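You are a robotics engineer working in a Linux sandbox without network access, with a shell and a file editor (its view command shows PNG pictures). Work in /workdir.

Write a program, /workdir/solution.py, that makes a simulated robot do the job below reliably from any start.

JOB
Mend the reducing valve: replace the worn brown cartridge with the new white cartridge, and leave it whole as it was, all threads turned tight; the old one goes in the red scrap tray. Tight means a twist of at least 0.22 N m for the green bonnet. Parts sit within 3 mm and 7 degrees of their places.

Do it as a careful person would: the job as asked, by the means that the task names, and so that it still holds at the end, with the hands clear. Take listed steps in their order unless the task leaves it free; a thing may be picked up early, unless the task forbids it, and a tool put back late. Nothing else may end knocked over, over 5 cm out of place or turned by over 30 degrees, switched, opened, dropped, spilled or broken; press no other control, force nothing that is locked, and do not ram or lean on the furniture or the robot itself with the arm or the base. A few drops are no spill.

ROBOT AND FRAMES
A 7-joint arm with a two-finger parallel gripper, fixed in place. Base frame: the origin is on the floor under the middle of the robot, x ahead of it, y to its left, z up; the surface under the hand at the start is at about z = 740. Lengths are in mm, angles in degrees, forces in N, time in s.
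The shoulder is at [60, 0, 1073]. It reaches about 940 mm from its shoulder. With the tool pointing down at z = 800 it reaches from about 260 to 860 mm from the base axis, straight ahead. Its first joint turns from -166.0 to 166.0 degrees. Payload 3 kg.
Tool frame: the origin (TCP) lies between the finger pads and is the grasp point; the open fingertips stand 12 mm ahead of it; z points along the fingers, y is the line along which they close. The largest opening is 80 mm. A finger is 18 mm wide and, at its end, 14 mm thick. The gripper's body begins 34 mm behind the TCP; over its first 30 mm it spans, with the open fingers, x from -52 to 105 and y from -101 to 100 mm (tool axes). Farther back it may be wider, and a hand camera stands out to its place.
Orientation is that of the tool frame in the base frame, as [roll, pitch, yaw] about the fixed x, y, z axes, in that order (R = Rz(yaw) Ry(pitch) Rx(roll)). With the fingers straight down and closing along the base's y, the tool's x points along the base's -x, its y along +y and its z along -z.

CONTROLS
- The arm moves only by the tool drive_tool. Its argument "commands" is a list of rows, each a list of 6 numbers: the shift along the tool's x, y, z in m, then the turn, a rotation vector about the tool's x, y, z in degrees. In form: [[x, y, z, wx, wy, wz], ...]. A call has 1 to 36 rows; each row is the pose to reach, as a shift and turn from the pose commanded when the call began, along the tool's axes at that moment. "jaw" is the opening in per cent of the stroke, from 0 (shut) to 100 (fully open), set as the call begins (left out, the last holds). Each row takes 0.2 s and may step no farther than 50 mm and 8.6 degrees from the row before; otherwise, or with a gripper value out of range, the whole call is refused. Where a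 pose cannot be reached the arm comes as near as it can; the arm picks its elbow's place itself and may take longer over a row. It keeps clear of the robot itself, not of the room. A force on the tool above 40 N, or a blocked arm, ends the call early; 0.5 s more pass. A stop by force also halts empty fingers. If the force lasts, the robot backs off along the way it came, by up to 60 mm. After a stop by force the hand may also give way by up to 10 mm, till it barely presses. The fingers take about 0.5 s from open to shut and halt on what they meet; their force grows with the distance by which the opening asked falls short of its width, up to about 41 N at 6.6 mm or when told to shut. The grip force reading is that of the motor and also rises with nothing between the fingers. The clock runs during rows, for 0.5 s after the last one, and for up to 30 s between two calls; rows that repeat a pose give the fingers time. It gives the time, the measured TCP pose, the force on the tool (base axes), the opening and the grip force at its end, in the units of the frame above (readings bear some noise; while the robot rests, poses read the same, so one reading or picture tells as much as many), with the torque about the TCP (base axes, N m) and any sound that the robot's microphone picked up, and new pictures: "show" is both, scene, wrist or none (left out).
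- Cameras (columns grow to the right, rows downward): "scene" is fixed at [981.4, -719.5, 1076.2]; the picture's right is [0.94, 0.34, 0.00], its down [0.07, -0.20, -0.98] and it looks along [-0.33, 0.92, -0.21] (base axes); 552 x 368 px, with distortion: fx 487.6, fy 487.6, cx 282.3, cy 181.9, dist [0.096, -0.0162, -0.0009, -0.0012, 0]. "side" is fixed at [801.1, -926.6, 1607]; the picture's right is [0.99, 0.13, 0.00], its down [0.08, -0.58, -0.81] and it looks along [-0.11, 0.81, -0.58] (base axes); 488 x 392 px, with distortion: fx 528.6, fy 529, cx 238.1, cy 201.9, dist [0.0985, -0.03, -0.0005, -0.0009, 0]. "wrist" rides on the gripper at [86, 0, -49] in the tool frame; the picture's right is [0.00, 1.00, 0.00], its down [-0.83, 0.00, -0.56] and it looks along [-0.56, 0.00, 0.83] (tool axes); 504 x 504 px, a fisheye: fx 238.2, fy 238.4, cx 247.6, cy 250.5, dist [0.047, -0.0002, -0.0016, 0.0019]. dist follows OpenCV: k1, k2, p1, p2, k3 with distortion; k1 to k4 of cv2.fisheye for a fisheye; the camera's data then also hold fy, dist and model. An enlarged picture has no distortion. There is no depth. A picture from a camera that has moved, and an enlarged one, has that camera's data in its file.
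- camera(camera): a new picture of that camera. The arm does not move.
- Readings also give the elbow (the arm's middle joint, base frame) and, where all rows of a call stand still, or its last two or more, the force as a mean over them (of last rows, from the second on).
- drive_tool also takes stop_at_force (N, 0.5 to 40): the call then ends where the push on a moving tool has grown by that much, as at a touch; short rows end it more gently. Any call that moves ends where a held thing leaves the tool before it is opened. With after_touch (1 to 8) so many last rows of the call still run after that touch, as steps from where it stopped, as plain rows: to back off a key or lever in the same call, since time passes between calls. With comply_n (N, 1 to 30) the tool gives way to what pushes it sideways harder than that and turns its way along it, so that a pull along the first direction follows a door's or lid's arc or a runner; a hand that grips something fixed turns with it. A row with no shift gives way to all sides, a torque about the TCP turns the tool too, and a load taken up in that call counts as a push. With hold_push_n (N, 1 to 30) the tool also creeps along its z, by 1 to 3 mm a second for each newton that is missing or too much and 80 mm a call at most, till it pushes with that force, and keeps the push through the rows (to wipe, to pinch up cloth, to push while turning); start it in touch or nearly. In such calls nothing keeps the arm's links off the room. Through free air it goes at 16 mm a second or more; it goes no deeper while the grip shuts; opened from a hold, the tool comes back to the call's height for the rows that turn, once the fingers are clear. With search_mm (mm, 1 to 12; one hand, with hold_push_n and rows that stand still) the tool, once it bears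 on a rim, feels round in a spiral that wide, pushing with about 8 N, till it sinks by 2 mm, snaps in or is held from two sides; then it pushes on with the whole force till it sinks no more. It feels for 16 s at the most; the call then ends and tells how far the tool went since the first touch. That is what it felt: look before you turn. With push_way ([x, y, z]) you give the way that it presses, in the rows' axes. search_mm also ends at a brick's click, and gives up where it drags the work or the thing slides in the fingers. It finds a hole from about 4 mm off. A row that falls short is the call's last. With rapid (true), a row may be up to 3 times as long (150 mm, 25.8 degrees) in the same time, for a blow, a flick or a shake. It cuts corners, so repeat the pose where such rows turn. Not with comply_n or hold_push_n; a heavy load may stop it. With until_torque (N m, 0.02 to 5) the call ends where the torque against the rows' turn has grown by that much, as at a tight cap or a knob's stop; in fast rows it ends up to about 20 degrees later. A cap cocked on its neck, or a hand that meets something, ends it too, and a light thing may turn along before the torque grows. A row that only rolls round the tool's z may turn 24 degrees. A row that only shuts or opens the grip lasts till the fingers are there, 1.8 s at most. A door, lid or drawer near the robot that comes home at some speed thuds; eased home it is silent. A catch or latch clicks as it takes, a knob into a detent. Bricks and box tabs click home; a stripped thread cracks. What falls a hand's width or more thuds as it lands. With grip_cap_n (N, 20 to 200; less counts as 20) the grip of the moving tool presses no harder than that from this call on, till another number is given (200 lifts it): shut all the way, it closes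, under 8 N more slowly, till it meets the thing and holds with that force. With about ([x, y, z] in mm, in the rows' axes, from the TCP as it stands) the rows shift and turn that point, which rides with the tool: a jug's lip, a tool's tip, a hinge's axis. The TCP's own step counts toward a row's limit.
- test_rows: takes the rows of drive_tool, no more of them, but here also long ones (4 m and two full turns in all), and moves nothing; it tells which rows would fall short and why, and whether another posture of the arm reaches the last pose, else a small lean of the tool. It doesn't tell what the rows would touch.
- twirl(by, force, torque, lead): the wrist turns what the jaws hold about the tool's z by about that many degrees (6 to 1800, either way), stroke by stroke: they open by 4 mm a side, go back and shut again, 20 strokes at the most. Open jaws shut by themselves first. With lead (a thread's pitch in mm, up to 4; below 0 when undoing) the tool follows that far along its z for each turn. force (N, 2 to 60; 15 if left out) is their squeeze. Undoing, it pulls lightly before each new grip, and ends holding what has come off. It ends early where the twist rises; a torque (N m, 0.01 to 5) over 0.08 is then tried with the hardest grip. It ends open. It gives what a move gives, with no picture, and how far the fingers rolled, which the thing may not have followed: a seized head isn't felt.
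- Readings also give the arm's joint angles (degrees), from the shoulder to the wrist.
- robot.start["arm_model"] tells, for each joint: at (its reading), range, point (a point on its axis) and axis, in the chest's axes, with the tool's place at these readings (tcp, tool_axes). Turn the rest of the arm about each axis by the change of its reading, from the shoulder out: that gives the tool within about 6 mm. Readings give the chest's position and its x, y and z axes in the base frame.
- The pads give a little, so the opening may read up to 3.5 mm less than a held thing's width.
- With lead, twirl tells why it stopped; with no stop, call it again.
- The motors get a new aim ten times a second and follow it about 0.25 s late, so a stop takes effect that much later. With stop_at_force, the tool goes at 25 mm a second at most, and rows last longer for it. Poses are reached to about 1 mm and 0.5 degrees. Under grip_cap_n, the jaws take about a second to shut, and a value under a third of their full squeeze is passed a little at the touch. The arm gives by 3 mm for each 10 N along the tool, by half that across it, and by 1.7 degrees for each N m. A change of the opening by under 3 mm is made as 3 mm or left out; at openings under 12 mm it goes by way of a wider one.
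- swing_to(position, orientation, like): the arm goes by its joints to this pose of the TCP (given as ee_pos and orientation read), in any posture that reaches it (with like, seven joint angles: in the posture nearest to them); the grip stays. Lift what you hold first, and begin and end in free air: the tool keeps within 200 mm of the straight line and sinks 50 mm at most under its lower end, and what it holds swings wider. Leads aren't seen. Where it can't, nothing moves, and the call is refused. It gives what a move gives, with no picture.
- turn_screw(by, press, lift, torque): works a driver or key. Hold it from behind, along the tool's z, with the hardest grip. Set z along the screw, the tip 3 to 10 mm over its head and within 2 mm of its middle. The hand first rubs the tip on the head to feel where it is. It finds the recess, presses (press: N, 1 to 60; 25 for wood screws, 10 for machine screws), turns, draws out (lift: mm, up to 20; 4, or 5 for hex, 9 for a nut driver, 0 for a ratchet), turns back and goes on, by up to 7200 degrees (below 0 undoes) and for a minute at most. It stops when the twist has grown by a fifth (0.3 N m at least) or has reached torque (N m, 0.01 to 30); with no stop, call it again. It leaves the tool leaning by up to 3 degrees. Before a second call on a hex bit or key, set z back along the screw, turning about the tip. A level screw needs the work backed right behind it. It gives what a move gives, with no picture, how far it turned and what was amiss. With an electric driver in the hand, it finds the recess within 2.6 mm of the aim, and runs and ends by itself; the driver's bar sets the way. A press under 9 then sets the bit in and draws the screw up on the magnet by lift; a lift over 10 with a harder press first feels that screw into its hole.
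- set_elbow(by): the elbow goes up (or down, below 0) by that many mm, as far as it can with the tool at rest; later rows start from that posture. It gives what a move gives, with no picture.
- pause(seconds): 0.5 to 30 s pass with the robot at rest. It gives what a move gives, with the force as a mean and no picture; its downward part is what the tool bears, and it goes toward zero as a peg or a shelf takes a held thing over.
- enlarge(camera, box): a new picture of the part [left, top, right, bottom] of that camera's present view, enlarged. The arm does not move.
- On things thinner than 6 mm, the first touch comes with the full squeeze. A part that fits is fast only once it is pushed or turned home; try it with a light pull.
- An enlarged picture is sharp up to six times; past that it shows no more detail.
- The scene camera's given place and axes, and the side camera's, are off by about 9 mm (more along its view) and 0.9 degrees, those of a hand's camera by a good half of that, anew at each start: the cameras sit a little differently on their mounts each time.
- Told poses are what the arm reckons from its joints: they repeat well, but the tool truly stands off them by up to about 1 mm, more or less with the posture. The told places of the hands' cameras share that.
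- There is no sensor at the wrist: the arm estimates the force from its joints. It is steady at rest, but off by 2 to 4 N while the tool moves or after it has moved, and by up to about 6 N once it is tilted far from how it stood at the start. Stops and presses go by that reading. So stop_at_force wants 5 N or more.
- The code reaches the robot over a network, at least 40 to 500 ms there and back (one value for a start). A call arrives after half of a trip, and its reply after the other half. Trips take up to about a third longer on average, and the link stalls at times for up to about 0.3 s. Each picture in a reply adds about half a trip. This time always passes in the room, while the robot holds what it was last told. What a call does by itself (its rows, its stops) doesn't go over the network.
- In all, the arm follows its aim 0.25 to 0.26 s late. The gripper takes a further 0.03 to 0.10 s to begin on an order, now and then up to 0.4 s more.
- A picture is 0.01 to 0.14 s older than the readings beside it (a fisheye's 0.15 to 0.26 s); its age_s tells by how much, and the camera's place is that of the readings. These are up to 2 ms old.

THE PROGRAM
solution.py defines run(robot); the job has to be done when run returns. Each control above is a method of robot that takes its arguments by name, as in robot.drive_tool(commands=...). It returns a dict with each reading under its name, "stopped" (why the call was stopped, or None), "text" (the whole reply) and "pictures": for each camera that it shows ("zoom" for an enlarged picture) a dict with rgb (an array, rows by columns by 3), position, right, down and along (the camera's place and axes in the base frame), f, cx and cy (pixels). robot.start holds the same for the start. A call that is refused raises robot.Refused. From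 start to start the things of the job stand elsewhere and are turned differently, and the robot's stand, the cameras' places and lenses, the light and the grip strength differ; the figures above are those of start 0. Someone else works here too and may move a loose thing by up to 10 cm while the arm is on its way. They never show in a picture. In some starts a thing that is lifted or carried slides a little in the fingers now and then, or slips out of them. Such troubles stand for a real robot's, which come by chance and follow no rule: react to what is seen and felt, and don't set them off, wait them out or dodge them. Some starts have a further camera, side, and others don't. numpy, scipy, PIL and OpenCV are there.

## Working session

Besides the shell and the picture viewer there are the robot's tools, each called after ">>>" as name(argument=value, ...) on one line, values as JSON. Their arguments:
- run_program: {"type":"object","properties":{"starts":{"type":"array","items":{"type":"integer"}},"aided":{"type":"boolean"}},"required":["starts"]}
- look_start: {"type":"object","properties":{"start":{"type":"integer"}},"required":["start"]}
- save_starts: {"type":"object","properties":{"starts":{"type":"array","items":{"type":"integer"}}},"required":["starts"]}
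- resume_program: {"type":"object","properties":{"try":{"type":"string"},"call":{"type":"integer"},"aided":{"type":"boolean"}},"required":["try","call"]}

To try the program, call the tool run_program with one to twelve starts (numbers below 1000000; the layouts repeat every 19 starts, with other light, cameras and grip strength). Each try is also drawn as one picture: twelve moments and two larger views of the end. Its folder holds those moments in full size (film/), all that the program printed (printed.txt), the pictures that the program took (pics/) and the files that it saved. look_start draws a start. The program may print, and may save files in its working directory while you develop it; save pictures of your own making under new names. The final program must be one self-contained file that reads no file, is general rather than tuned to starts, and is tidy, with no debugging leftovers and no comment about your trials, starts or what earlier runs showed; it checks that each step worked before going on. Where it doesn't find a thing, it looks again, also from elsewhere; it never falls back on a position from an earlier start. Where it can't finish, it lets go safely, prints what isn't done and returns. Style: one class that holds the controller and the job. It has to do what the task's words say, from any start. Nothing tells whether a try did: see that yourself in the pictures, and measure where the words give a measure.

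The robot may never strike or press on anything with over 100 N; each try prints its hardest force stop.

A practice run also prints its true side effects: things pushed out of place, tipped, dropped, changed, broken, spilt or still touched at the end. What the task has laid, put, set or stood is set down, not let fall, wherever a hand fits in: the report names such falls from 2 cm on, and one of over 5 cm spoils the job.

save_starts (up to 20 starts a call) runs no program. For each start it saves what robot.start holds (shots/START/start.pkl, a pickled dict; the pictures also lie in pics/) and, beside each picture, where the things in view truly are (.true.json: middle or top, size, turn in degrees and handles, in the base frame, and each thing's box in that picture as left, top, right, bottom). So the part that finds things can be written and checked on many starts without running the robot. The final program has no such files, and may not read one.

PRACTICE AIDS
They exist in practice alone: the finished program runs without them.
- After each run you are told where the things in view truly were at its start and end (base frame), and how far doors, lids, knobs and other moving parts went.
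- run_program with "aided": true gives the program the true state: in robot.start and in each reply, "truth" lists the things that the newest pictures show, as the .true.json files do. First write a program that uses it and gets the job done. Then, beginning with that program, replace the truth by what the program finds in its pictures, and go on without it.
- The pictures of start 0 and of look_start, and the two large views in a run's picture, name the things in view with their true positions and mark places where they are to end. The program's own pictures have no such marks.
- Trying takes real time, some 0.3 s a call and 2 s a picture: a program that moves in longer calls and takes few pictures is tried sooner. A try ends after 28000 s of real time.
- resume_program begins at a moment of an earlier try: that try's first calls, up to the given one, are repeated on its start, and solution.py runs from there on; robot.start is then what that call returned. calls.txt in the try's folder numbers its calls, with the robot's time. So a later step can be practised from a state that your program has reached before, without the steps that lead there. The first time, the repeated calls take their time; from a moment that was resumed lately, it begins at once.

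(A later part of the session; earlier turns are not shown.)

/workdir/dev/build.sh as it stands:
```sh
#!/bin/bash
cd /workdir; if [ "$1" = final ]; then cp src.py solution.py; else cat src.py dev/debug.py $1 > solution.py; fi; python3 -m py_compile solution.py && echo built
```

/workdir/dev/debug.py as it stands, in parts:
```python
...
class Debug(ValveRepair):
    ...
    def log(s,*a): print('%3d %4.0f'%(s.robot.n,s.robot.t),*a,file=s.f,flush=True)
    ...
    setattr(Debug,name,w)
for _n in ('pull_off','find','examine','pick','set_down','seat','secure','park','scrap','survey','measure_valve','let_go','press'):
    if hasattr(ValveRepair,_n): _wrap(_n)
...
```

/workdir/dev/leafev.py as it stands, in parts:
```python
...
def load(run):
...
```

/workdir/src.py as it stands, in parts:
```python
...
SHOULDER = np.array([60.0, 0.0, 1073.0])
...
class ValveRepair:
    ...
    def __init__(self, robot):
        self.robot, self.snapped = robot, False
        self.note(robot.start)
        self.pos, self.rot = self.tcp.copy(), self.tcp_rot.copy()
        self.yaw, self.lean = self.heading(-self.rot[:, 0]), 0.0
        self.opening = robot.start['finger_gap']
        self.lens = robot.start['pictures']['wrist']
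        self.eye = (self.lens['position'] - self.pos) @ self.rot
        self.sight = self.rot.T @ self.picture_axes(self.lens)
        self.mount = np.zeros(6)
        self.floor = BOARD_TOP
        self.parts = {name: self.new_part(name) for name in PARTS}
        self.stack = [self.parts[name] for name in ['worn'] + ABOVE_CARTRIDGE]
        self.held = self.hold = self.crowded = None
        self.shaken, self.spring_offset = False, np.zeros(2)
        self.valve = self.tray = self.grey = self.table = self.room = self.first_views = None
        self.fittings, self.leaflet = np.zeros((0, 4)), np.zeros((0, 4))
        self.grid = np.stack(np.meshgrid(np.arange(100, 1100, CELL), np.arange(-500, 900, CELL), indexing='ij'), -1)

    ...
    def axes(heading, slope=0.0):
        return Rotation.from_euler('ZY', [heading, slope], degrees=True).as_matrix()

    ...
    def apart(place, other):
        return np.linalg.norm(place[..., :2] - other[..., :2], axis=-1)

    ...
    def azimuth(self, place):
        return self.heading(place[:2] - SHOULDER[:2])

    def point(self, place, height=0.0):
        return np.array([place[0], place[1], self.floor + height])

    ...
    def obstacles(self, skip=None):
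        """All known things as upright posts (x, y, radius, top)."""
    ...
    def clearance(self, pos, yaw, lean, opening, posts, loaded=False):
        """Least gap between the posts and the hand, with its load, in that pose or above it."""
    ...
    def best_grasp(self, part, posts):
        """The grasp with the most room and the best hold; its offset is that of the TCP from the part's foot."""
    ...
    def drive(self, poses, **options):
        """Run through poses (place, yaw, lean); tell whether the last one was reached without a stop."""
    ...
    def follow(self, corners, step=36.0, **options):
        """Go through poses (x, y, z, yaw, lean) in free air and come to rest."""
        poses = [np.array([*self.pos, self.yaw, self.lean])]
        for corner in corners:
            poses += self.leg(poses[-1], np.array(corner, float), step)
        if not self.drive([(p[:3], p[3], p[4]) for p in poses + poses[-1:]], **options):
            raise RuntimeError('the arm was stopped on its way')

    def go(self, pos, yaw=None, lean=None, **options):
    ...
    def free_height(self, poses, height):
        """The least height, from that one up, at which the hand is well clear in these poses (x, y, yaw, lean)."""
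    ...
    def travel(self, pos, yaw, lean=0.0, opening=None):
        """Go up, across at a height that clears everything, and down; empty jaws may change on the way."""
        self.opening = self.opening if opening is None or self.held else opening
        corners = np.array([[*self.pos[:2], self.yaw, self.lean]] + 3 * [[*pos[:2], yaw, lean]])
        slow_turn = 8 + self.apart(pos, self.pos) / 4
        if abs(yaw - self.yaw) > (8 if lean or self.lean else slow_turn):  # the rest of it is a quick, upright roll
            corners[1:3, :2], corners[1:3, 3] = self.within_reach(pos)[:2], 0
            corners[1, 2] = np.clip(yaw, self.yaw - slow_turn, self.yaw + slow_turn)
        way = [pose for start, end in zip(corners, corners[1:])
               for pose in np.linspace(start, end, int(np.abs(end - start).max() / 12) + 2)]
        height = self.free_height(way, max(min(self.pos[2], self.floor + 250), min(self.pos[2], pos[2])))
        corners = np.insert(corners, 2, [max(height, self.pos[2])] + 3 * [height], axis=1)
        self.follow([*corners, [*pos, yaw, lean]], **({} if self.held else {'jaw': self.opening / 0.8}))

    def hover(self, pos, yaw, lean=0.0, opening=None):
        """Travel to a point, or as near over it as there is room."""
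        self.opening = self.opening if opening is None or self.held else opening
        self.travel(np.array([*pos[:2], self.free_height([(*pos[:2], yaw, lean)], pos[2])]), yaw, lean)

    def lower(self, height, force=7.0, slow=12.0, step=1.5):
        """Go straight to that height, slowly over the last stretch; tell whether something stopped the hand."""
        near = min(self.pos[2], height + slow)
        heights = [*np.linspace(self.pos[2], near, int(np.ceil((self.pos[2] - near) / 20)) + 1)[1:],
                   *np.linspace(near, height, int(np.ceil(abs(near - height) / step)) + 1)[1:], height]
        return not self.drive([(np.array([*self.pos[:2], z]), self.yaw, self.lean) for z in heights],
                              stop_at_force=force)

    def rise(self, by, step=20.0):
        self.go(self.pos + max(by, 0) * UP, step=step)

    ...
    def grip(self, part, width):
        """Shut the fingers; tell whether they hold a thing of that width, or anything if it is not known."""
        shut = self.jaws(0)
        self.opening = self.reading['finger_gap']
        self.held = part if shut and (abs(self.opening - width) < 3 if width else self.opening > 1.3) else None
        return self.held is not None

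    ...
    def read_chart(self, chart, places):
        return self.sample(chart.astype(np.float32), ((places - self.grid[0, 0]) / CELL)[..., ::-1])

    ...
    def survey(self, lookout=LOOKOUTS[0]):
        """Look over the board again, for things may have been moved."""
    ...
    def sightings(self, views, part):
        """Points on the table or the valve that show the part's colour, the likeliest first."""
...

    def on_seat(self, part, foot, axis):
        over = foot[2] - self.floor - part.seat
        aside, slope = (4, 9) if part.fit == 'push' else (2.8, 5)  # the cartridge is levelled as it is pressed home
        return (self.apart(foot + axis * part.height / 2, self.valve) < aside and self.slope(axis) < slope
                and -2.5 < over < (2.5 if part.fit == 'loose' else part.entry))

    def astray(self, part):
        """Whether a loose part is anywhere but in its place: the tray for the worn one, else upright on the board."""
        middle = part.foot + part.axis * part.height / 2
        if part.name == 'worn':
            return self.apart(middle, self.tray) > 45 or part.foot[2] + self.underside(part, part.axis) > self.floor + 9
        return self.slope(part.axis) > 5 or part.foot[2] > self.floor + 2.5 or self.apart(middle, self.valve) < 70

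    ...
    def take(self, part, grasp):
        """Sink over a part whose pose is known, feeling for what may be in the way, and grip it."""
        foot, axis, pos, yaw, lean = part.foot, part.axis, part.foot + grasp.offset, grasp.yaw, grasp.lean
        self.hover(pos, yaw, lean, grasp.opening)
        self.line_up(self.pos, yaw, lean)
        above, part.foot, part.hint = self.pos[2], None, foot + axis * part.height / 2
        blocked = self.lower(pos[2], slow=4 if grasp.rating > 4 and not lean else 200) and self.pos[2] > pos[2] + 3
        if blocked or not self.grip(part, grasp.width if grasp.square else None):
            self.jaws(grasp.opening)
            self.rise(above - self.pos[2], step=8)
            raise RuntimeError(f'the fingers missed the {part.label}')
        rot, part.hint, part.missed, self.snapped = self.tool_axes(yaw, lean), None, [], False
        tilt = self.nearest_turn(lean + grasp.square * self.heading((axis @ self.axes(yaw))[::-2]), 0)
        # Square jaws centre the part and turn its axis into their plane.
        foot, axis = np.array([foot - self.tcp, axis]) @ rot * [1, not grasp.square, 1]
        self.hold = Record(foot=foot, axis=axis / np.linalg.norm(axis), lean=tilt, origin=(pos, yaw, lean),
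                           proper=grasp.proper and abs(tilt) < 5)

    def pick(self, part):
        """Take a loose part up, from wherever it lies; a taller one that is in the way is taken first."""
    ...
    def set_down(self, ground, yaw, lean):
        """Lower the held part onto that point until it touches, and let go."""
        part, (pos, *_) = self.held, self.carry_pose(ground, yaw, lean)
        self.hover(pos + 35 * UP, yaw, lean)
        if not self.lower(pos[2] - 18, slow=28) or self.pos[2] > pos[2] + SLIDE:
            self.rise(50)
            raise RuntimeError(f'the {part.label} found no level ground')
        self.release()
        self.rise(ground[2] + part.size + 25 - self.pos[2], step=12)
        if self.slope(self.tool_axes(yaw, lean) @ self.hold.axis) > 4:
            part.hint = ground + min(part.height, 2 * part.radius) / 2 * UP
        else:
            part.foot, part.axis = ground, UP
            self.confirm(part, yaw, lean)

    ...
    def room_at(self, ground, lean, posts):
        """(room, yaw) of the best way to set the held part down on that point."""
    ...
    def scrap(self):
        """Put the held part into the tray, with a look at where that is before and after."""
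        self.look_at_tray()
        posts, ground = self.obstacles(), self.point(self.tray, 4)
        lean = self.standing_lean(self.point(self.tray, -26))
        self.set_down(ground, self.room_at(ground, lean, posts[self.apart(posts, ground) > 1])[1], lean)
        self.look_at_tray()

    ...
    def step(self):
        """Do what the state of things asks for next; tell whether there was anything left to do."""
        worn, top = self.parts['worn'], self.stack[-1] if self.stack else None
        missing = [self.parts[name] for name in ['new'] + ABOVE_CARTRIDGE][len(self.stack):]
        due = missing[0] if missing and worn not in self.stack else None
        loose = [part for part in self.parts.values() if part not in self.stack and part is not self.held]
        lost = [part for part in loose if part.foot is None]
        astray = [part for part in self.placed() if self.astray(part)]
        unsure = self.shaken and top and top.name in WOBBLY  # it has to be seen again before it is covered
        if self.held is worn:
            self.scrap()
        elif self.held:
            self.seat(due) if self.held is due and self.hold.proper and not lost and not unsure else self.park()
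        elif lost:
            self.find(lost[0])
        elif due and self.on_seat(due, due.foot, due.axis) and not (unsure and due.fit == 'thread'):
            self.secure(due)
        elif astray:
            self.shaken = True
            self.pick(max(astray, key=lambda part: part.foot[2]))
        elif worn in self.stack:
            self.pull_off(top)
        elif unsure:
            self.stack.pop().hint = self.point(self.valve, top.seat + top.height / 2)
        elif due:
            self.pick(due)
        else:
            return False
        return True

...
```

>>> run_program(starts=[113,118,119,120,121,122,123,124,125,126,127,128], aided=true)

```text
start 113: the program ran to its end; ended at 808 s after 374 calls; force stops 0; side effects: none; picture: runs/041_start113/film.png
truly, at the start (base frame, mm): reducing valve body middle [658.0, 261.0, 788.0], turned -47.0 degrees; white cartridge middle [730.0, 55.0, 775.0], turned -173.0 degrees; yellow scale ring middle [658.0, 261.0, 898.0], turned -47.0 degrees; green bonnet middle [658.0, 261.0, 864.0], turned -47.0 degrees; red setting knob middle [658.0, 261.0, 913.0], turned -47.0 degrees; red scrap tray top [446.0, 481.0, 753.0], turned -49.0 degrees; red scrap tray middle [446.0, 481.0, 764.0], turned -49.0 degrees; leaflet middle [684.0, 593.0, 882.0], turned -49.0 degrees; grey kitting board middle [694.0, 338.0, 744.0], turned -49.0 degrees
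truly, at the end (base frame, mm): reducing valve body middle [658.0, 261.0, 788.0], turned -47.0 degrees; white cartridge middle [659.0, 261.0, 829.0], turned -155.0 degrees; yellow scale ring middle [658.0, 261.0, 898.0], turned -33.0 degrees; green bonnet middle [658.0, 261.0, 864.0], turned -114.0 degrees; red setting knob middle [658.0, 261.0, 913.0], turned -63.0 degrees; worn brown cartridge middle [445.0, 482.0, 779.0], turned -20.0 degrees; red scrap tray top [446.0, 481.0, 753.0], turned -49.0 degrees; grey kitting board middle [694.0, 338.0, 744.0], turned -49.0 degrees; leaflet middle [684.0, 593.0, 882.0], turned -49.0 degrees; red scrap tray middle [446.0, 481.0, 764.0], turned -49.0 degrees
Done: the new cartridge is in, the valve is whole and tight, and the worn one is in the tray.

start 118: the program ran to its end; ended at 746 s after 369 calls; force stops 0; side effects: none; picture: runs/041_start118/film.png
truly, at the start (base frame, mm): reducing valve body middle [526.0, 252.0, 788.0], turned -57.0 degrees; white cartridge middle [733.0, 40.0, 775.0], turned 176.0 degrees; yellow scale ring middle [526.0, 252.0, 898.0], turned -57.0 degrees; green bonnet middle [526.0, 252.0, 864.0], turned -57.0 degrees; red setting knob middle [526.0, 252.0, 913.0], turned -57.0 degrees; red scrap tray top [390.0, 468.0, 753.0], turned -46.0 degrees
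truly, at the end (base frame, mm): reducing valve body middle [525.0, 252.0, 788.0], turned -57.0 degrees; white cartridge middle [526.0, 252.0, 829.0], turned -158.0 degrees; yellow scale ring middle [525.0, 251.0, 898.0], turned -59.0 degrees; green bonnet middle [525.0, 252.0, 864.0], turned -131.0 degrees; red setting knob middle [525.0, 252.0, 913.0], turned 63.0 degrees; worn brown cartridge middle [391.0, 471.0, 779.0], turned -31.0 degrees; red scrap tray top [390.0, 468.0, 753.0], turned -46.0 degrees; grey kitting board middle [646.0, 340.0, 744.0], turned -46.0 degrees; red scrap tray middle [390.0, 468.0, 764.0], turned -46.0 degrees; leaflet middle [621.0, 594.0, 882.0], turned -46.0 degrees
Done: the new cartridge is in, the valve is whole and tight, and the worn one is in the tray.

start 119: the program ran to its end; ended at 879 s after 381 calls; force stops 0; side effects: none; picture: runs/041_start119/film.png
truly, at the start (base frame, mm): reducing valve body middle [734.0, 242.0, 788.0], turned -52.0 degrees; white cartridge middle [915.0, 83.0, 775.0], turned -20.0 degrees; yellow scale ring middle [734.0, 242.0, 898.0], turned -52.0 degrees; green bonnet middle [734.0, 242.0, 864.0], turned -52.0 degrees; red setting knob middle [734.0, 242.0, 913.0], turned -52.0 degrees; red scrap tray top [585.0, 426.0, 753.0], turned -46.0 degrees
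truly, at the end (base frame, mm): reducing valve body middle [734.0, 242.0, 788.0], turned -52.0 degrees; white cartridge middle [735.0, 242.0, 829.0], turned 22.0 degrees; yellow scale ring middle [734.0, 241.0, 898.0], turned -142.0 degrees; green bonnet middle [734.0, 242.0, 864.0], turned -126.0 degrees; red setting knob middle [734.0, 242.0, 913.0], turned -68.0 degrees; worn brown cartridge middle [585.0, 427.0, 779.0], turned -33.0 degrees; red scrap tray top [585.0, 426.0, 753.0], turned -46.0 degrees; grey kitting board middle [840.0, 295.0, 744.0], turned -46.0 degrees; red scrap tray middle [585.0, 426.0, 764.0], turned -46.0 degrees; leaflet middle [817.0, 550.0, 882.0], turned -46.0 degrees
Done: the new cartridge is in, the valve is whole and tight, and the worn one is in the tray.

start 120: the program ran to its end; ended at 794 s after 369 calls; force stops 0; side effects: none; picture: runs/041_start120/film.png
truly, at the start (base frame, mm): reducing valve body middle [644.0, 431.0, 788.0], turned -31.0 degrees; white cartridge middle [742.0, 253.0, 775.0], turned 8.0 degrees; yellow scale ring middle [644.0, 431.0, 898.0], turned -31.0 degrees; green bonnet middle [644.0, 431.0, 864.0], turned -31.0 degrees; red setting knob middle [644.0, 431.0, 913.0], turned -31.0 degrees; red scrap tray top [447.0, 537.0, 753.0], turned -42.0 degrees; red scrap tray middle [447.0, 537.0, 764.0], turned -42.0 degrees
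truly, at the end (base frame, mm): reducing valve body middle [644.0, 431.0, 788.0], turned -31.0 degrees; white cartridge middle [645.0, 431.0, 829.0], turned 24.0 degrees; yellow scale ring middle [644.0, 431.0, 898.0], turned 0.0 degrees; green bonnet middle [644.0, 431.0, 864.0], turned -111.0 degrees; red setting knob middle [644.0, 431.0, 913.0], turned -46.0 degrees; worn brown cartridge middle [449.0, 538.0, 779.0], turned -12.0 degrees; red scrap tray top [447.0, 537.0, 753.0], turned -42.0 degrees; grey kitting board middle [710.0, 424.0, 744.0], turned -42.0 degrees; leaflet middle [670.0, 677.0, 882.0], turned -42.0 degrees; red scrap tray middle [447.0, 537.0, 764.0], turned -42.0 degrees
Done: the new cartridge is in, the valve is whole and tight, and the worn one is in the tray.

start 121: the program ran to its end; ended at 796 s after 403 calls; force stops 0; side effects: none; picture: runs/041_start121/film.png
truly, at the start (base frame, mm): reducing valve body middle [712.0, 197.0, 788.0], turned -43.0 degrees; white cartridge middle [857.0, 54.0, 775.0], turned 141.0 degrees; yellow scale ring middle [712.0, 197.0, 898.0], turned -43.0 degrees; green bonnet middle [712.0, 197.0, 864.0], turned -43.0 degrees; red setting knob middle [712.0, 197.0, 913.0], turned -43.0 degrees; red scrap tray top [549.0, 344.0, 753.0], turned -42.0 degrees; red scrap tray middle [549.0, 344.0, 764.0], turned -42.0 degrees
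truly, at the end (base frame, mm): reducing valve body middle [712.0, 197.0, 788.0], turned -43.0 degrees; white cartridge middle [713.0, 197.0, 829.0], turned -146.0 degrees; yellow scale ring middle [712.0, 198.0, 898.0], turned -45.0 degrees; green bonnet middle [712.0, 197.0, 864.0], turned -117.0 degrees; red setting knob middle [712.0, 197.0, 913.0], turned -43.0 degrees; worn brown cartridge middle [548.0, 346.0, 779.0], turned -24.0 degrees; red scrap tray top [549.0, 344.0, 753.0], turned -42.0 degrees; grey kitting board middle [813.0, 234.0, 744.0], turned -42.0 degrees; red scrap tray middle [549.0, 344.0, 764.0], turned -42.0 degrees; leaflet middle [770.0, 486.0, 882.0], turned -42.0 degrees
Setback: the scale ring is not at its place.
Done: the new cartridge is in, the valve is whole and tight, and the worn one is in the tray.

start 122: the program ran to its end; ended at 927 s after 431 calls; force stops 1, the hardest at 82 N; side effects: none; picture: runs/041_start122/film.png
truly, at the start (base frame, mm): reducing valve body middle [644.0, 222.0, 788.0], turned -52.0 degrees; white cartridge middle [741.0, 330.0, 775.0], turned -82.0 degrees; yellow scale ring middle [644.0, 222.0, 898.0], turned -52.0 degrees; green bonnet middle [644.0, 222.0, 864.0], turned -52.0 degrees; red setting knob middle [644.0, 222.0, 913.0], turned -52.0 degrees; red scrap tray top [514.0, 448.0, 753.0], turned -47.0 degrees
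truly, at the end (base frame, mm): reducing valve body middle [644.0, 222.0, 788.0], turned -52.0 degrees; white cartridge middle [645.0, 222.0, 829.0], turned -88.0 degrees; yellow scale ring middle [644.0, 223.0, 898.0], turned -112.0 degrees; green bonnet middle [644.0, 222.0, 864.0], turned -127.0 degrees; red setting knob middle [644.0, 222.0, 913.0], turned -52.0 degrees; worn brown cartridge middle [515.0, 450.0, 779.0], turned -28.0 degrees; red scrap tray top [514.0, 448.0, 753.0], turned -47.0 degrees; grey kitting board middle [767.0, 315.0, 744.0], turned -47.0 degrees; red scrap tray middle [514.0, 448.0, 764.0], turned -47.0 degrees; leaflet middle [747.0, 570.0, 882.0], turned -47.0 degrees
Setback: the arm was stopped on its way.
Setback: the bonnet is not at its place.
Done: the new cartridge is in, the valve is whole and tight, and the worn one is in the tray.

start 123: the program ran to its end; ended at 781 s after 369 calls; force stops 0; side effects: none; picture: runs/041_start123/film.png
truly, at the start (base frame, mm): reducing valve body middle [565.0, 172.0, 788.0], turned -43.0 degrees; white cartridge middle [779.0, 56.0, 775.0], turned -141.0 degrees; yellow scale ring middle [565.0, 172.0, 898.0], turned -43.0 degrees; green bonnet middle [565.0, 172.0, 864.0], turned -43.0 degrees; red setting knob middle [565.0, 172.0, 913.0], turned -43.0 degrees; red scrap tray top [435.0, 411.0, 753.0], turned -48.0 degrees
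truly, at the end (base frame, mm): reducing valve body middle [565.0, 172.0, 788.0], turned -43.0 degrees; white cartridge middle [565.0, 172.0, 829.0], turned -127.0 degrees; yellow scale ring middle [565.0, 172.0, 898.0], turned -27.0 degrees; green bonnet middle [565.0, 172.0, 864.0], turned -115.0 degrees; red setting knob middle [565.0, 172.0, 913.0], turned -118.0 degrees; worn brown cartridge middle [436.0, 414.0, 779.0], turned -13.0 degrees; red scrap tray top [435.0, 411.0, 753.0], turned -48.0 degrees; grey kitting board middle [687.0, 275.0, 744.0], turned -48.0 degrees; red scrap tray middle [435.0, 411.0, 764.0], turned -48.0 degrees; leaflet middle [670.0, 530.0, 882.0], turned -48.0 degrees
Done: the new cartridge is in, the valve is whole and tight, and the worn one is in the tray.

start 124: the program ran to its end; ended at 1021 s after 457 calls; force stops 0; side effects: none; picture: runs/041_start124/film.png
truly, at the start (base frame, mm): reducing valve body middle [669.0, 294.0, 788.0], turned -36.0 degrees; white cartridge middle [785.0, 55.0, 775.0], turned 0.0 degrees; yellow scale ring middle [669.0, 294.0, 898.0], turned -36.0 degrees; green bonnet middle [669.0, 294.0, 864.0], turned -36.0 degrees; red setting knob middle [669.0, 294.0, 913.0], turned -36.0 degrees; red scrap tray top [443.0, 500.0, 753.0], turned -45.0 degrees; red scrap tray middle [443.0, 500.0, 764.0], turned -45.0 degrees
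truly, at the end (base frame, mm): reducing valve body middle [669.0, 294.0, 788.0], turned -36.0 degrees; white cartridge middle [670.0, 294.0, 829.0], turned 23.0 degrees; yellow scale ring middle [669.0, 294.0, 898.0], turned -65.0 degrees; green bonnet middle [669.0, 294.0, 864.0], turned -117.0 degrees; red setting knob middle [669.0, 294.0, 913.0], turned -36.0 degrees; worn brown cartridge middle [442.0, 500.0, 779.0], turned -9.0 degrees; red scrap tray top [443.0, 500.0, 753.0], turned -45.0 degrees; grey kitting board middle [702.0, 377.0, 744.0], turned -45.0 degrees; leaflet middle [671.0, 631.0, 882.0], turned -45.0 degrees; red scrap tray middle [443.0, 500.0, 764.0], turned -45.0 degrees
Setback: the spring slipped.
Done: the new cartridge is in, the valve is whole and tight, and the worn one is in the tray.

start 125: the program ran to its end; ended at 1170 s after 490 calls; force stops 0; side effects: none; picture: runs/041_start125/film.png
truly, at the start (base frame, mm): reducing valve body middle [712.0, 182.0, 788.0], turned -54.0 degrees; white cartridge middle [788.0, 286.0, 775.0], turned -149.0 degrees; yellow scale ring middle [712.0, 182.0, 898.0], turned -54.0 degrees; green bonnet middle [712.0, 182.0, 864.0], turned -54.0 degrees; red setting knob middle [712.0, 182.0, 913.0], turned -54.0 degrees; red scrap tray top [561.0, 439.0, 753.0], turned -47.0 degrees
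truly, at the end (base frame, mm): reducing valve body middle [712.0, 182.0, 788.0], turned -54.0 degrees; white cartridge middle [713.0, 183.0, 829.0], turned -155.0 degrees; yellow scale ring middle [712.0, 182.0, 898.0], turned -83.0 degrees; green bonnet middle [712.0, 182.0, 864.0], turned -127.0 degrees; red setting knob middle [712.0, 182.0, 913.0], turned -39.0 degrees; worn brown cartridge middle [561.0, 441.0, 779.0], turned -24.0 degrees; red scrap tray top [561.0, 439.0, 753.0], turned -47.0 degrees; grey kitting board middle [815.0, 307.0, 744.0], turned -47.0 degrees; red scrap tray middle [561.0, 439.0, 764.0], turned -47.0 degrees; leaflet middle [793.0, 562.0, 882.0], turned -47.0 degrees
Setback: the spring slipped.
Setback: the spring slipped.
Done: the new cartridge is in, the valve is whole and tight, and the worn one is in the tray.

start 126: the program ran to its end; ended at 748 s after 376 calls; force stops 0; side effects: none; picture: runs/041_start126/film.png
truly, at the start (base frame, mm): reducing valve body middle [702.0, 194.0, 788.0], turned -75.0 degrees; white cartridge middle [803.0, -10.0, 775.0], turned 9.0 degrees; yellow scale ring middle [702.0, 194.0, 898.0], turned -75.0 degrees; green bonnet middle [702.0, 194.0, 864.0], turned -75.0 degrees; red setting knob middle [702.0, 194.0, 913.0], turned -75.0 degrees; red scrap tray top [474.0, 404.0, 753.0], turned -44.0 degrees; red scrap tray middle [474.0, 404.0, 764.0], turned -44.0 degrees; leaflet middle [701.0, 538.0, 882.0], turned -44.0 degrees
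truly, at the end (base frame, mm): reducing valve body middle [703.0, 194.0, 788.0], turned -75.0 degrees; white cartridge middle [703.0, 194.0, 829.0], turned 26.0 degrees; yellow scale ring middle [703.0, 193.0, 898.0], turned -75.0 degrees; green bonnet middle [703.0, 194.0, 864.0], turned -150.0 degrees; red setting knob middle [703.0, 194.0, 913.0], turned -74.0 degrees; worn brown cartridge middle [475.0, 405.0, 779.0], turned -47.0 degrees; red scrap tray top [474.0, 404.0, 753.0], turned -44.0 degrees; grey kitting board middle [735.0, 284.0, 744.0], turned -44.0 degrees; leaflet middle [701.0, 538.0, 882.0], turned -44.0 degrees; red scrap tray middle [474.0, 404.0, 764.0], turned -44.0 degrees
Done: the new cartridge is in, the valve is whole and tight, and the worn one is in the tray.

start 127: the program ran to its end; ended at 939 s after 440 calls; force stops 0; side effects: none; picture: runs/041_start127/film.png
truly, at the start (base frame, mm): reducing valve body middle [709.0, 205.0, 788.0], turned -53.0 degrees; white cartridge middle [854.0, 110.0, 775.0], turned 24.0 degrees; yellow scale ring middle [709.0, 205.0, 898.0], turned -53.0 degrees; green bonnet middle [709.0, 205.0, 864.0], turned -53.0 degrees; red setting knob middle [709.0, 205.0, 913.0], turned -53.0 degrees; red scrap tray top [491.0, 414.0, 753.0], turned -47.0 degrees
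truly, at the end (base frame, mm): reducing valve body middle [709.0, 205.0, 788.0], turned -53.0 degrees; white cartridge middle [710.0, 205.0, 829.0], turned 18.0 degrees; yellow scale ring middle [710.0, 205.0, 898.0], turned -22.0 degrees; green bonnet middle [709.0, 205.0, 864.0], turned -146.0 degrees; red setting knob middle [709.0, 205.0, 913.0], turned -50.0 degrees; worn brown cartridge middle [492.0, 415.0, 779.0], turned -26.0 degrees; red scrap tray top [491.0, 414.0, 753.0], turned -47.0 degrees; grey kitting board middle [745.0, 281.0, 744.0], turned -47.0 degrees; leaflet middle [725.0, 535.0, 882.0], turned -47.0 degrees; red scrap tray middle [491.0, 414.0, 764.0], turned -47.0 degrees
Setback: the bonnet is not at its place.
Done: the new cartridge is in, the valve is whole and tight, and the worn one is in the tray.

start 128: the program ran to its end; ended at 883 s after 407 calls; force stops 0; side effects: none; picture: runs/041_start128/film.png
truly, at the start (base frame, mm): reducing valve body middle [629.0, 142.0, 788.0], turned -41.0 degrees; white cartridge middle [836.0, 93.0, 775.0], turned -22.0 degrees; yellow scale ring middle [629.0, 142.0, 898.0], turned -41.0 degrees; green bonnet middle [629.0, 142.0, 864.0], turned -41.0 degrees; red setting knob middle [629.0, 142.0, 913.0], turned -41.0 degrees; red scrap tray top [470.0, 362.0, 753.0], turned -47.0 degrees; red scrap tray middle [470.0, 362.0, 764.0], turned -47.0 degrees
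truly, at the end (base frame, mm): reducing valve body middle [629.0, 142.0, 788.0], turned -41.0 degrees; white cartridge middle [630.0, 142.0, 829.0], turned -15.0 degrees; yellow scale ring middle [629.0, 141.0, 898.0], turned -42.0 degrees; green bonnet middle [629.0, 142.0, 864.0], turned -116.0 degrees; red setting knob middle [629.0, 142.0, 913.0], turned -28.0 degrees; worn brown cartridge middle [471.0, 356.0, 779.0], turned 16.0 degrees; red scrap tray top [470.0, 362.0, 753.0], turned -47.0 degrees; grey kitting board middle [724.0, 232.0, 744.0], turned -47.0 degrees; red scrap tray middle [470.0, 362.0, 764.0], turned -47.0 degrees; leaflet middle [702.0, 486.0, 882.0], turned -47.0 degrees
Setback: the worn cartridge slipped.
Setback: the spring cup is not at its place.
Done: the new cartridge is in, the valve is whole and tight, and the worn one is in the tray.
```

```bash
cd /workdir; grep -n -B14 -A22 "passed its limit" runs/041_start122/log.txt | cut -c1-290
```

```text
103-177  391  hold new [-0.5 -0.  48. ] -> [-0.5  0.  46.9] score 0.59 gap 12.7 true [645. 222. 843.] tilt 0 ERR [-1.9 -0.8  0.5]
104-180  398    drive {'stop_at_force': 25} 29 [644.4, 221.5, 871.6] [179.9, 0.1, -114.2] F [-2.5, 0.8, 1.1] M [-0.12, 0.08, 0.1] gap 12.7 43.9 in row 14: the force on the tool changed by as much as was asked; t []
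105-182  400  hold new [-0.5  0.  46.9] -> [-0.5  0.  46.9] score 0.59 gap 12.7 true [645. 224. 841.] tilt 0 ERR [-1.3 -1.   1.2]
106-184  409    drive {'stop_at_force': 25} 29 [644.5, 220.2, 850.5] [-179.9, 0.4, -114.2] F [-4.7, -0.4, 2.5] M [0.04, 0.1, 0.15] gap 12.7 44.5 in row 29: the force on the tool changed by as much as was asked; t []
107-185  410 FIND new
108-185  410 EXAMINE new [644.1 221.6 829. ]
109-191  421  pose new at [644.1 221.6 829. ] -> [644.6 221.  803.1] slope 0 head -44 score 0.63 true [645. 222. 803.] tilt 0 ERR [-0.4 -1.   0. ] cpu 0.5
110-191  421 SECURE new
111-191  421 PRESS new
112-195  433    drive {'stop_at_force': 28} 21 [644.5, 222.6, 842.1] [179.8, 0.1, -114.2] F [-4.1, -0.1, 5.6] M [-0.12, -0.07, 0.11] gap 34.7 0.0 in row 18: the force on the tool changed by as much as was asked; t []
113-200  445    drive {'stop_at_force': 34} 20 [644.5, 221.6, 841.7] [180.0, -0.1, -24.2] F [-2.7, -0.6, 4.2] M [0.03, -0.01, 0.22] gap 35.0 0.1 in row 19: the force on the tool changed by as much as was asked; t []
114-201  447 PICK slip
115-203  453  locate slip 1 [825.4 -12.4 749. ] shift [0.3 0.3 0. ] score 0.77 true [826. -12. 749.] tilt 0 ERR [-0.6 -0.4  0. ]
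116-203  453  take slip [825.4 -12.4 762.5] rating 11.4 room 12.0 yaw -16 lean 0 w 43.8 open 64 sq 1 pr 1
117:204  455    drive {'jaw': np.float64(79.71423783790567)} 4 [828.1, -11.5, 797.0] [177.6, 1.3, 164.8] F [-1.6, 1.2, 0.5] M [-0.26, -0.13, 0.24] gap 64.0 0.0 in row 4: the force on the tool passed its limit at 82 N (the readi []
118-204  455 !! in pick RuntimeError the arm was stopped on its way
119-204  455 PICK slip
120-206  459  locate slip 1 [825.4 -12.9 749. ] shift [ 0.  -0.5  0. ] score 0.78 true [826. -12. 749.] tilt 0 ERR [-0.6 -0.9  0. ]
121-206  459  take slip [825.4 -12.9 762.5] rating 11.4 room 12.0 yaw 104 lean 0 w 43.8 open 64 sq 1 pr 1
122-211  468  grip slip True 43.9 44.0 F [-2.3, 0.4, -0.8] off [ 0.4 -0.2  0.1] q [-6.3, 65.4, 8.7, 61.3, -9.9, 54.3, -100.7]
123-211  468   holds [-0.2  0.  13.6] [ 0.  0. -1.] lean 0 True
124-212  470 SEAT slip
125-214  474  locate body 1 [644.3 220.9 749. ] shift [ 0.2 -0.6  0. ] score 0.48 true [644. 222. 749.] tilt 0 ERR [ 0.3 -1.1  0. ]
126-215  474  hold slip [-0.2  0.  13.6] -> [-0.2  0.  13.6] score 0.59 gap 43.9 true [646. 223. 870.] tilt 0 ERR [-1.7 -0.6 -0.3]
127-218  483    drive {'stop_at_force': 7} 25 [644.1, 221.1, 843.4] [-180.0, 0.2, -114.3] F [-1.0, 1.7, 1.0] M [-0.26, 0.04, 0.36] gap 43.9 44.2 in row 24: the force on the tool changed by as much as was asked; t []
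128-219  484 FIND slip
129-219  484 EXAMINE slip [644.1 221.6 835. ]
130-225  494  pose slip at [644.1 221.6 835. ] -> [644.2 221.6 829.9] slope 1 head -152 score 0.67 true [645. 222. 830.] tilt 0 ERR [-0.8 -0.4 -0.3] cpu 0.3
131-225  494 MEASURE_VALVE
132-225  494  locate body 3 [644.3 221.4 749.2] shift [ 0.2 -0.1  0.2] score 0.48 true [644. 222. 749.] tilt 0 ERR [ 0.3 -0.6  0.2]
133-225  494 SECURE slip
134-225  494 PICK spring
135-227  501  locate spring 1 [537.  198.9 749. ] shift [-1.5 -0.9 -0. ] score 0.77 true [538. 200. 749.] tilt 0 ERR [-1.  -1.1 -0. ]
136-227  501  take spring [537.  198.9 778. ] rating 11.7 room 12.0 yaw 38 lean 0 w 23.4 open 43 sq 1 pr 1
137-231  508  grip spring True 24.6 43.6 F [-0.4, 0.1, 0.1] off [0.1 0.2 0.2] q [14.7, 27.4, 6.8, 132.3, -8.9, 20.6, -8.7]
138-231  508   holds [ 0.1 -0.  29.2] [ 0.  0. -1.] lean 0 True
139-232  510 SEAT spring
```

```bash
cd /workdir && python3 dev/tight.py 041_; grep -l MOVED runs/041_*/log.txt; grep MOVED runs/041_*/log.txt | cut -c1-200
```

```text
  -2 041_start118   -129  -131 valve   0 grip 27 n 12 [0.44 0.41 0.35]
  -2 041_start120   -109  -111 valve   0 grip 30 n 12 [0.31 0.25 0.19]
  -2 041_start124   -115  -117 valve   0 grip 27 n 12 [0.37 0.43 0.6 ]
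  -2 041_start126   -148  -150 valve   0 grip 36 n 14 [0.35 0.17 0.63]
  -1 041_start122   -126  -127 valve   0 grip 44 n 11 [0.2  0.36 0.64]
  -1 041_start123   -114  -115 valve   0 grip 27 n 10 [0.48 0.3  0.65]
  -1 041_start128   -115  -116 valve   0 grip 44 n 9 [0.34 0.37 0.51]
   0 041_start121   -117  -117 valve   0 grip 34 n 12 [0.41 0.43 0.5 ]
   3 041_start119   -129  -126 valve   0 grip 31 n 12 [0.34 0.34 0.32]
   4 041_start125   -131  -127 valve   0 grip 30 n 12 [0.39 0.35 0.47]
   6 041_start127   -152  -146 valve   0 grip 23 n 24 [0.42 0.44 0.48]
   7 041_start113   -121  -114 valve   0 grip 41 n 7 [0.33 0.44 0.57]
```

```bash
cd /workdir && grep -n "bonnet\|SET_DOWN" runs/041_start122/log.txt | grep -v "grip bonnet" | cut -c1-230 | head -40; ls runs/041_start122/pics | grep -A6 -B6 "^20[0-9]" | grep png | tr '\n' ' '; python3 - <<'E'
import pickle,glob
for f in sorted(glob.glob('runs/041_start122/e*.pkl')):
    T=pickle.load(open(f,'rb'))['T']; print(f[-18:],{k[:12]:v['centre'][:2] for k,v in T.items() if k.split()[-1] in('bonnet','knob','ring','spring','cup')})
E
```

```text
16: 32   74 SET_DOWN [787.5 237.5 749. ] -11.9 0.0
26: 47  106 SET_DOWN [675.  387.5 749. ] 17.2 0.0
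29: 53  120 PULL_OFF bonnet
31: 55  125 PICK bonnet
32: 55  125  take bonnet [643.6 221.2 889. ] rating 10.6 room 10.6 yaw 66 lean 0 w 43.0 open 62 sq 1 pr 1
51: 92  212 SET_DOWN [762.5  62.5 749. ] 50.1 0.0
53: 98  226  locate bonnet 1 [762.4  62.6 749. ] shift [-0.1  0.1  0. ] score 0.68 true [763.  63. 749.] tilt 0 ERR [-0.6 -0.4  0. ]
61:107  243 SET_DOWN [475.  312.5 749. ] 217.0 0.0
71:122  278 SET_DOWN [537.5 200.  749. ] 22.7 0.0
81:136  308 SET_DOWN [825.  -12.5 749. ] -15.9 0.0
91:153  345 SET_DOWN [514.3 449.9 753. ] 89.7 0.0
164:265  571 PICK bonnet
165:267  577  locate bonnet 1 [768.8  52.1 749. ] shift [  6.4 -10.5  -0. ] score 0.03 true [875.  60. 749.] tilt 0 ERR [-106.2   -7.9    0. ]
166:267  577 !! in pick RuntimeError the bonnet is not at its place
167:267  577 FIND bonnet
168:267  577 EXAMINE bonnet [762.4  62.6 798. ]
169:273  587  pose bonnet at [762.4  62.6 798. ] -> [724.  121.1 820.4] slope 148 head -48 score 0.08 true [875.  60. 749.] tilt 0 ERR [-133.9   41.8  -14.5] cpu 9.0
171:280  612  sightings bonnet [870.   62.5 789.9] [932.5  32.5 789.9] [810.   97.5 789.9] [725.  162.5 789.9] true [875.  60. 749.] tilt 0
172:280  612 EXAMINE bonnet [870.   62.5 789.9]
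173:286  626  pose bonnet at [870.   62.5 789.9] -> [874.3  59.6 749.4] slope 0 head -124 score 0.64 true [875.  60. 749.] tilt 0 ERR [-0.7 -0.5  0.3] cpu 0.5
180:292  637 PICK bonnet
181:294  643  locate bonnet 1 [874.   58.4 749. ] shift [-0.3 -1.2  0. ] score 0.60 true [875.  60. 749.] tilt 0 ERR [-1.  -1.6  0. ]
182:294  643  take bonnet [874.   58.4 823. ] rating 6.5 room 12.0 yaw 49 lean 28 w 43.0 open 63 sq 1 pr 1
186:300  657 SET_DOWN [800.  50. 749.] 48.9 28.0
188:306  669  locate bonnet 1 [800.6  50.1 749. ] shift [0.6 0.1 0. ] score 0.61 true [801.  51. 749.] tilt 0 ERR [-0.4 -0.9  0. ]
195:312  680 PICK bonnet
196:314  687  locate bonnet 1 [800.7  50.4 749. ] shift [ 0.1  0.3 -0. ] score 0.68 true [801.  51. 749.] tilt 0 ERR [-0.3 -0.6  0. ]
197:314  687  take bonnet [800.7  50.4 823. ] rating 12.0 room 12.0 yaw 49 lean 0 w 43.0 open 63 sq 1 pr 1
200:319  696 SEAT bonnet
202:322  701  hold bonnet [ 0.4 -0.  73.5] -> [ 0.4 -0.  73.5] score 0.50 gap 42.6 true [645. 222. 901.] tilt 0 ERR [-0.7 -0.5  0. ]
203:327  715 FIND bonnet
204:327  715 EXAMINE bonnet [644.1 221.4 872. ]
205:333  725  pose bonnet at [644.1 221.4 872. ] -> [643.9 221.4 823.5] slope 0 head -122 score 0.64 true [644. 222. 823.] tilt 0 ERR [-0.1 -0.7  0.5] cpu 0.5
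206:333  725 SECURE bonnet
207:333  725  take bonnet [644.1 221.4 900.5] rating 11.0 room 12.0 yaw 66 lean 0 w 43.0 open 63 sq 1 pr 1
244:379  823 EXAMINE bonnet [644.1 221.4 864. ]
245:385  832  pose bonnet at [644.1 221.4 864. ] -> [643.9 221.3 815.5] slope 0 head -157 score 0.67 true [644. 222. 815.] tilt 0 ERR [-0.1 -0.7  0.5] cpu 0.5
194_zoom.png 196_wrist.png 198_zoom.png 207_zoom.png 208_zoom.png 214_zoom.png 219_zoom.png 225_zoom.png rt122/e024_new.pkl {'yellow scale': [644.0, 222.0], 'green bonnet': [644.0, 222.0], 'red setting ': [644.0, 222.0]}
rt122/e191_new.pkl {'yellow scale': [676.0, 389.0], 'green bonnet': [875.0, 59.0], 'red setting ': [789.0, 238.0], 'blue slip ri': [826.0, -12.0], 'steel spring': [538.0, 200.0], 'brass spring': [475.0, 312.0]}
t122/e225_slip.pkl {'yellow scale': [676.0, 389.0], 'green bonnet': [875.0, 60.0], 'red setting ': [789.0, 238.0], 'blue slip ri': [645.0, 222.0], 'steel spring': [538.0, 200.0], 'brass spring': [475.0, 312.0]}
22/e244_spring.pkl {'yellow scale': [676.0, 389.0], 'green bonnet': [875.0, 60.0], 'red setting ': [789.0, 238.0], 'blue slip ri': [645.0, 222.0], 'steel spring': [645.0, 223.0], 'brass spring': [475.0, 312.0]}
rt122/e265_cup.pkl {'yellow scale': [676.0, 389.0], 'green bonnet': [875.0, 60.0], 'red setting ': [789.0, 238.0], 'blue slip ri': [645.0, 222.0], 'steel spring': [645.0, 223.0], 'brass spring': [645.0, 223.0]}
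22/e273_bonnet.pkl {'yellow scale': [676.0, 389.0], 'green bonnet': [875.0, 60.0], 'red setting ': [789.0, 238.0], 'blue slip ri': [645.0, 222.0], 'steel spring': [645.0, 223.0], 'brass spring': [645.0, 223.0]}
22/e286_bonnet.pkl {'yellow scale': [676.0, 389.0], 'green bonnet': [875.0, 60.0], 'red setting ': [789.0, 238.0], 'blue slip ri': [645.0, 222.0], 'steel spring': [645.0, 223.0], 'brass spring': [645.0, 223.0]}
rt122/e292_cup.pkl {'yellow scale': [676.0, 389.0], 'green bonnet': [875.0, 60.0], 'red setting ': [789.0, 238.0], 'blue slip ri': [645.0, 222.0], 'steel spring': [645.0, 223.0], 'brass spring': [645.0, 223.0]}
rt122/e312_cup.pkl {'yellow scale': [676.0, 389.0], 'green bonnet': [801.0, 51.0], 'red setting ': [789.0, 238.0], 'blue slip ri': [645.0, 222.0], 'steel spring': [645.0, 223.0], 'brass spring': [645.0, 223.0]}
22/e333_bonnet.pkl {'yellow scale': [676.0, 389.0], 'green bonnet': [644.0, 222.0], 'red setting ': [789.0, 238.0], 'blue slip ri': [645.0, 222.0], 'steel spring': [645.0, 223.0], 'brass spring': [645.0, 223.0]}
22/e385_bonnet.pkl {'yellow scale': [676.0, 389.0], 'green bonnet': [644.0, 222.0], 'red setting ': [789.0, 238.0], 'blue slip ri': [645.0, 222.0], 'steel spring': [645.0, 223.0], 'brass spring': [645.0, 223.0]}
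122/e406_scale.pkl {'yellow scale': [644.0, 223.0], 'green bonnet': [644.0, 222.0], 'red setting ': [789.0, 238.0], 'blue slip ri': [645.0, 222.0], 'steel spring': [645.0, 223.0], 'brass spring': [645.0, 223.0]}
t122/e426_knob.pkl {'yellow scale': [644.0, 223.0], 'green bonnet': [644.0, 222.0], 'red setting ': [644.0, 222.0], 'blue slip ri': [645.0, 222.0], 'steel spring': [645.0, 223.0], 'brass spring': [645.0, 223.0]}
```

```bash
cd /workdir && cp src.py dev/src_v2j.py && python3 - <<'E'
s=open('src.py').read()
def rep(a,b):
    global s
    assert s.count(a)==1,(s.count(a),a)
    s=s.replace(a,b)
rep("""        self.shaken, self.spring_offset = False, np.zeros(2)
""","""        self.shaken, self.bumped, self.spring_offset = False, False, np.zeros(2)
""")
rep("""        if not self.drive([(p[:3], p[3], p[4]) for p in poses + poses[-1:]], **options):
            raise""","""        if not self.drive([(p[:3], p[3], p[4]) for p in poses + poses[-1:]], **options):
            self.bumped = True
            raise""")
rep('''        """Go up, across at a height that clears everything, and down; empty jaws may change on the way."""
''','''        """Go up, across above everything, and down, by feel where a moved part may stand; empty jaws may change."""
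''')
rep("""        height = self.free_height(way, max(min(self.pos[2], self.floor + 250), min(self.pos[2], pos[2])))
        corners = np.insert(corners, 2, [max(height, self.pos[2])] + 3 * [height], axis=1)
        self.follow([*corners, [*pos, yaw, lean]], **({} if self.held else {'jaw': self.opening / 0.8}))
""","""        anywhere = np.array([[*pos[:2], 400, self.floor + self.parts['bonnet'].size + 10]])
        safe = pos[2] - self.clearance(pos, yaw, lean, self.opening, anywhere, self.held is not None)
        height = min(self.pos[2], max(self.floor + 250, pos[2]))
        height = self.free_height(way, max(height, safe) if self.apart(pos, self.pos) > 30 else height)
        corners = np.insert(corners, 2, [max(height, self.pos[2])] + 3 * [height], axis=1)
        self.follow([*corners, [*pos[:2], max(pos[2], min(height, safe)), yaw, lean]],
                    **({} if self.held else {'jaw': self.opening / 0.8}))
        if self.pos[2] > pos[2] + 0.5 and self.lower(pos[2], force=15, slow=3):
            self.bumped = True
            raise RuntimeError('something is in the way of the hand')
""")
rep("""    def on_seat(self, part, foot, axis):
""",'''    def take_stock(self):
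        """After a bump, look where the valve and the tray are, and the one loose part that is tall: the bonnet."""
        self.bumped, bonnet = False, self.parts['bonnet']
        views = self.survey()
        if bonnet.foot is not None:
            bonnet.foot = None
            bonnet.hint = next(iter(self.sightings(views, bonnet)), None)

    def on_seat(self, part, foot, axis):
''')
rep("""        blocked = self.lower(pos[2], slow=4 if grasp.rating > 4 and not lean else 200) and self.pos[2] > pos[2] + 3
        if blocked or not self.grip(part, grasp.width if grasp.square else None):
""","""        self.bumped = self.lower(pos[2], slow=4 if grasp.rating > 4 and not lean else 200) and self.pos[2] > pos[2] + 3
        if self.bumped or not self.grip(part, grasp.width if grasp.square else None):
""")
rep("""            self.rise(50)
            raise RuntimeError(f'the {part.label} found no level ground')
""","""            self.bumped = True
            self.rise(50)
            raise RuntimeError(f'the {part.label} found no level ground')
""")
rep("""        if self.held is worn:
            self.scrap()
""","""        if self.bumped:
            self.take_stock()
        elif self.held is worn:
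            self.scrap()
""")
open('src.py','w').write(s)
E
awk 'length>120' src.py; sed -i "s/'survey','measure_valve'/'survey','take_stock','measure_valve'/" dev/debug.py; cat dev/y3.py | head -50
```

```text
class Drop(Debug):
    """Dev harness: lays chosen parts on their side at random places."""
    def __init__(s,robot):
        super().__init__(robot); s.rng=np.random.default_rng(int(abs(np.sum(robot.start['joint angles']))*1000)+SEED); s.left=dict(TIMES)
    def drop(s):
        p=s.held; s.left[p.name]-=1; r=s.rng; posts=s.obstacles()
        for _ in range(400):
            way=s.axes(r.uniform(0,360))[:2,0]; d=r.uniform(70,200); place=s.valve+way*d
            if s.read_chart(s.table,np.array([[place,place+way*70,place+[70,0],place-[70,0],place+[0,70],place-[0,70]]])).min()>.9 and 380<s.apart(place,SHOULDER)<720 and (s.apart(posts,place)-posts[:,2]).min()>p.size/2: break
        yaw=s.azimuth(place)+r.uniform(-20,110); lean=r.choice([-60,-50,42])
        s.log('DROP',p.name,place,'foot 0 d %.0f lean %d'%(d,lean))
        s.hover(s.carry_pose(s.point(place,r.uniform(20,40)),yaw,lean)[0],yaw,lean); s.jaws(p.width+20)
        p.foot=None; p.hint=s.point(s.pos,p.height/2); s.robot.pause(seconds=2); s.rise(30)
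        raise RuntimeError('harness drop')
    def park(s):
        if s.left.get(s.held.name) and s.hold.proper: s.drop()
        super().park()
    def seat(s,part):
        if s.left.get(part.name): s.drop()
        super().seat(part)
    def work(s):
        row=0
        for _ in range(400):
            try:
                if not s.step(): return
            except RuntimeError as e:
                row=0 if 'harness' in str(e) else row+1; s.shaken=True
                if row>7: raise
JOB=Drop; SEED=0; TIMES=dict(spring=2)
```

```bash
cd /workdir && cat > dev/y6.py <<'E'
class Shift(Debug):
    """Dev harness: stands the bonnet where the hand will come down, and keeps its old place in mind."""
    todo=['tray','slip','cup']
    def shift(s,centre,yaw,ds):
        b=s.parts['bonnet']; old=b.foot.copy(); posts=s.obstacles(skip=b); posts=posts[s.apart(posts,s.tray)>1]
        C=[centre[:2]+s.axes(yaw+t)[:2,0]*d for d in ds for t in (90,-90,78,-78,102,-102)]
        C=[c for c in C if (s.apart(posts,c)-posts[:,2]).min()>36 and s.read_chart(s.room,np.array([[c]]))[0,0]>32 and 380<s.apart(c,SHOULDER)<770]
        if not C: return s.log('SHIFT no place')
        s.pick(b); posts=s.obstacles(); posts=posts[s.apart(posts,s.tray)>1]
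        R=[s.room_at(s.point(c),0,posts) for c in C]; i=int(np.argmax([min(r[0],8) for r in R]))
        s.log('SHIFT to',C[i],R[i]); s.set_down(s.point(C[i]),R[i][1],0); s.hover(s.point(s.valve,200),s.azimuth(s.valve)+45); b.foot=old
    def step(s):
        names=[p.name for p in s.stack]; b=s.parts['bonnet']
        if not s.held and not s.bumped and b.foot is not None and all(p.foot is not None or p in s.stack for p in s.parts.values()):
            if names==['worn'] and 'tray' in s.todo:
                s.todo.remove('tray'); s.shift(s.tray,s.azimuth(s.tray)+45,(100,110,120))
            for n,k in (('slip',1),('cup',3)):
                p=s.parts[n]
                if n in s.todo and 'worn' not in names and len(names)==k and not s.astray(p) and not s.shaken:
                    s.todo.remove(n); s.shift(p.foot,s.best_grasp(p,s.obstacles(skip=p)).yaw,(75,90,105))
        return super().step()
JOB=Shift
E
dev/build.sh dev/y6.py
```

```text
built
```

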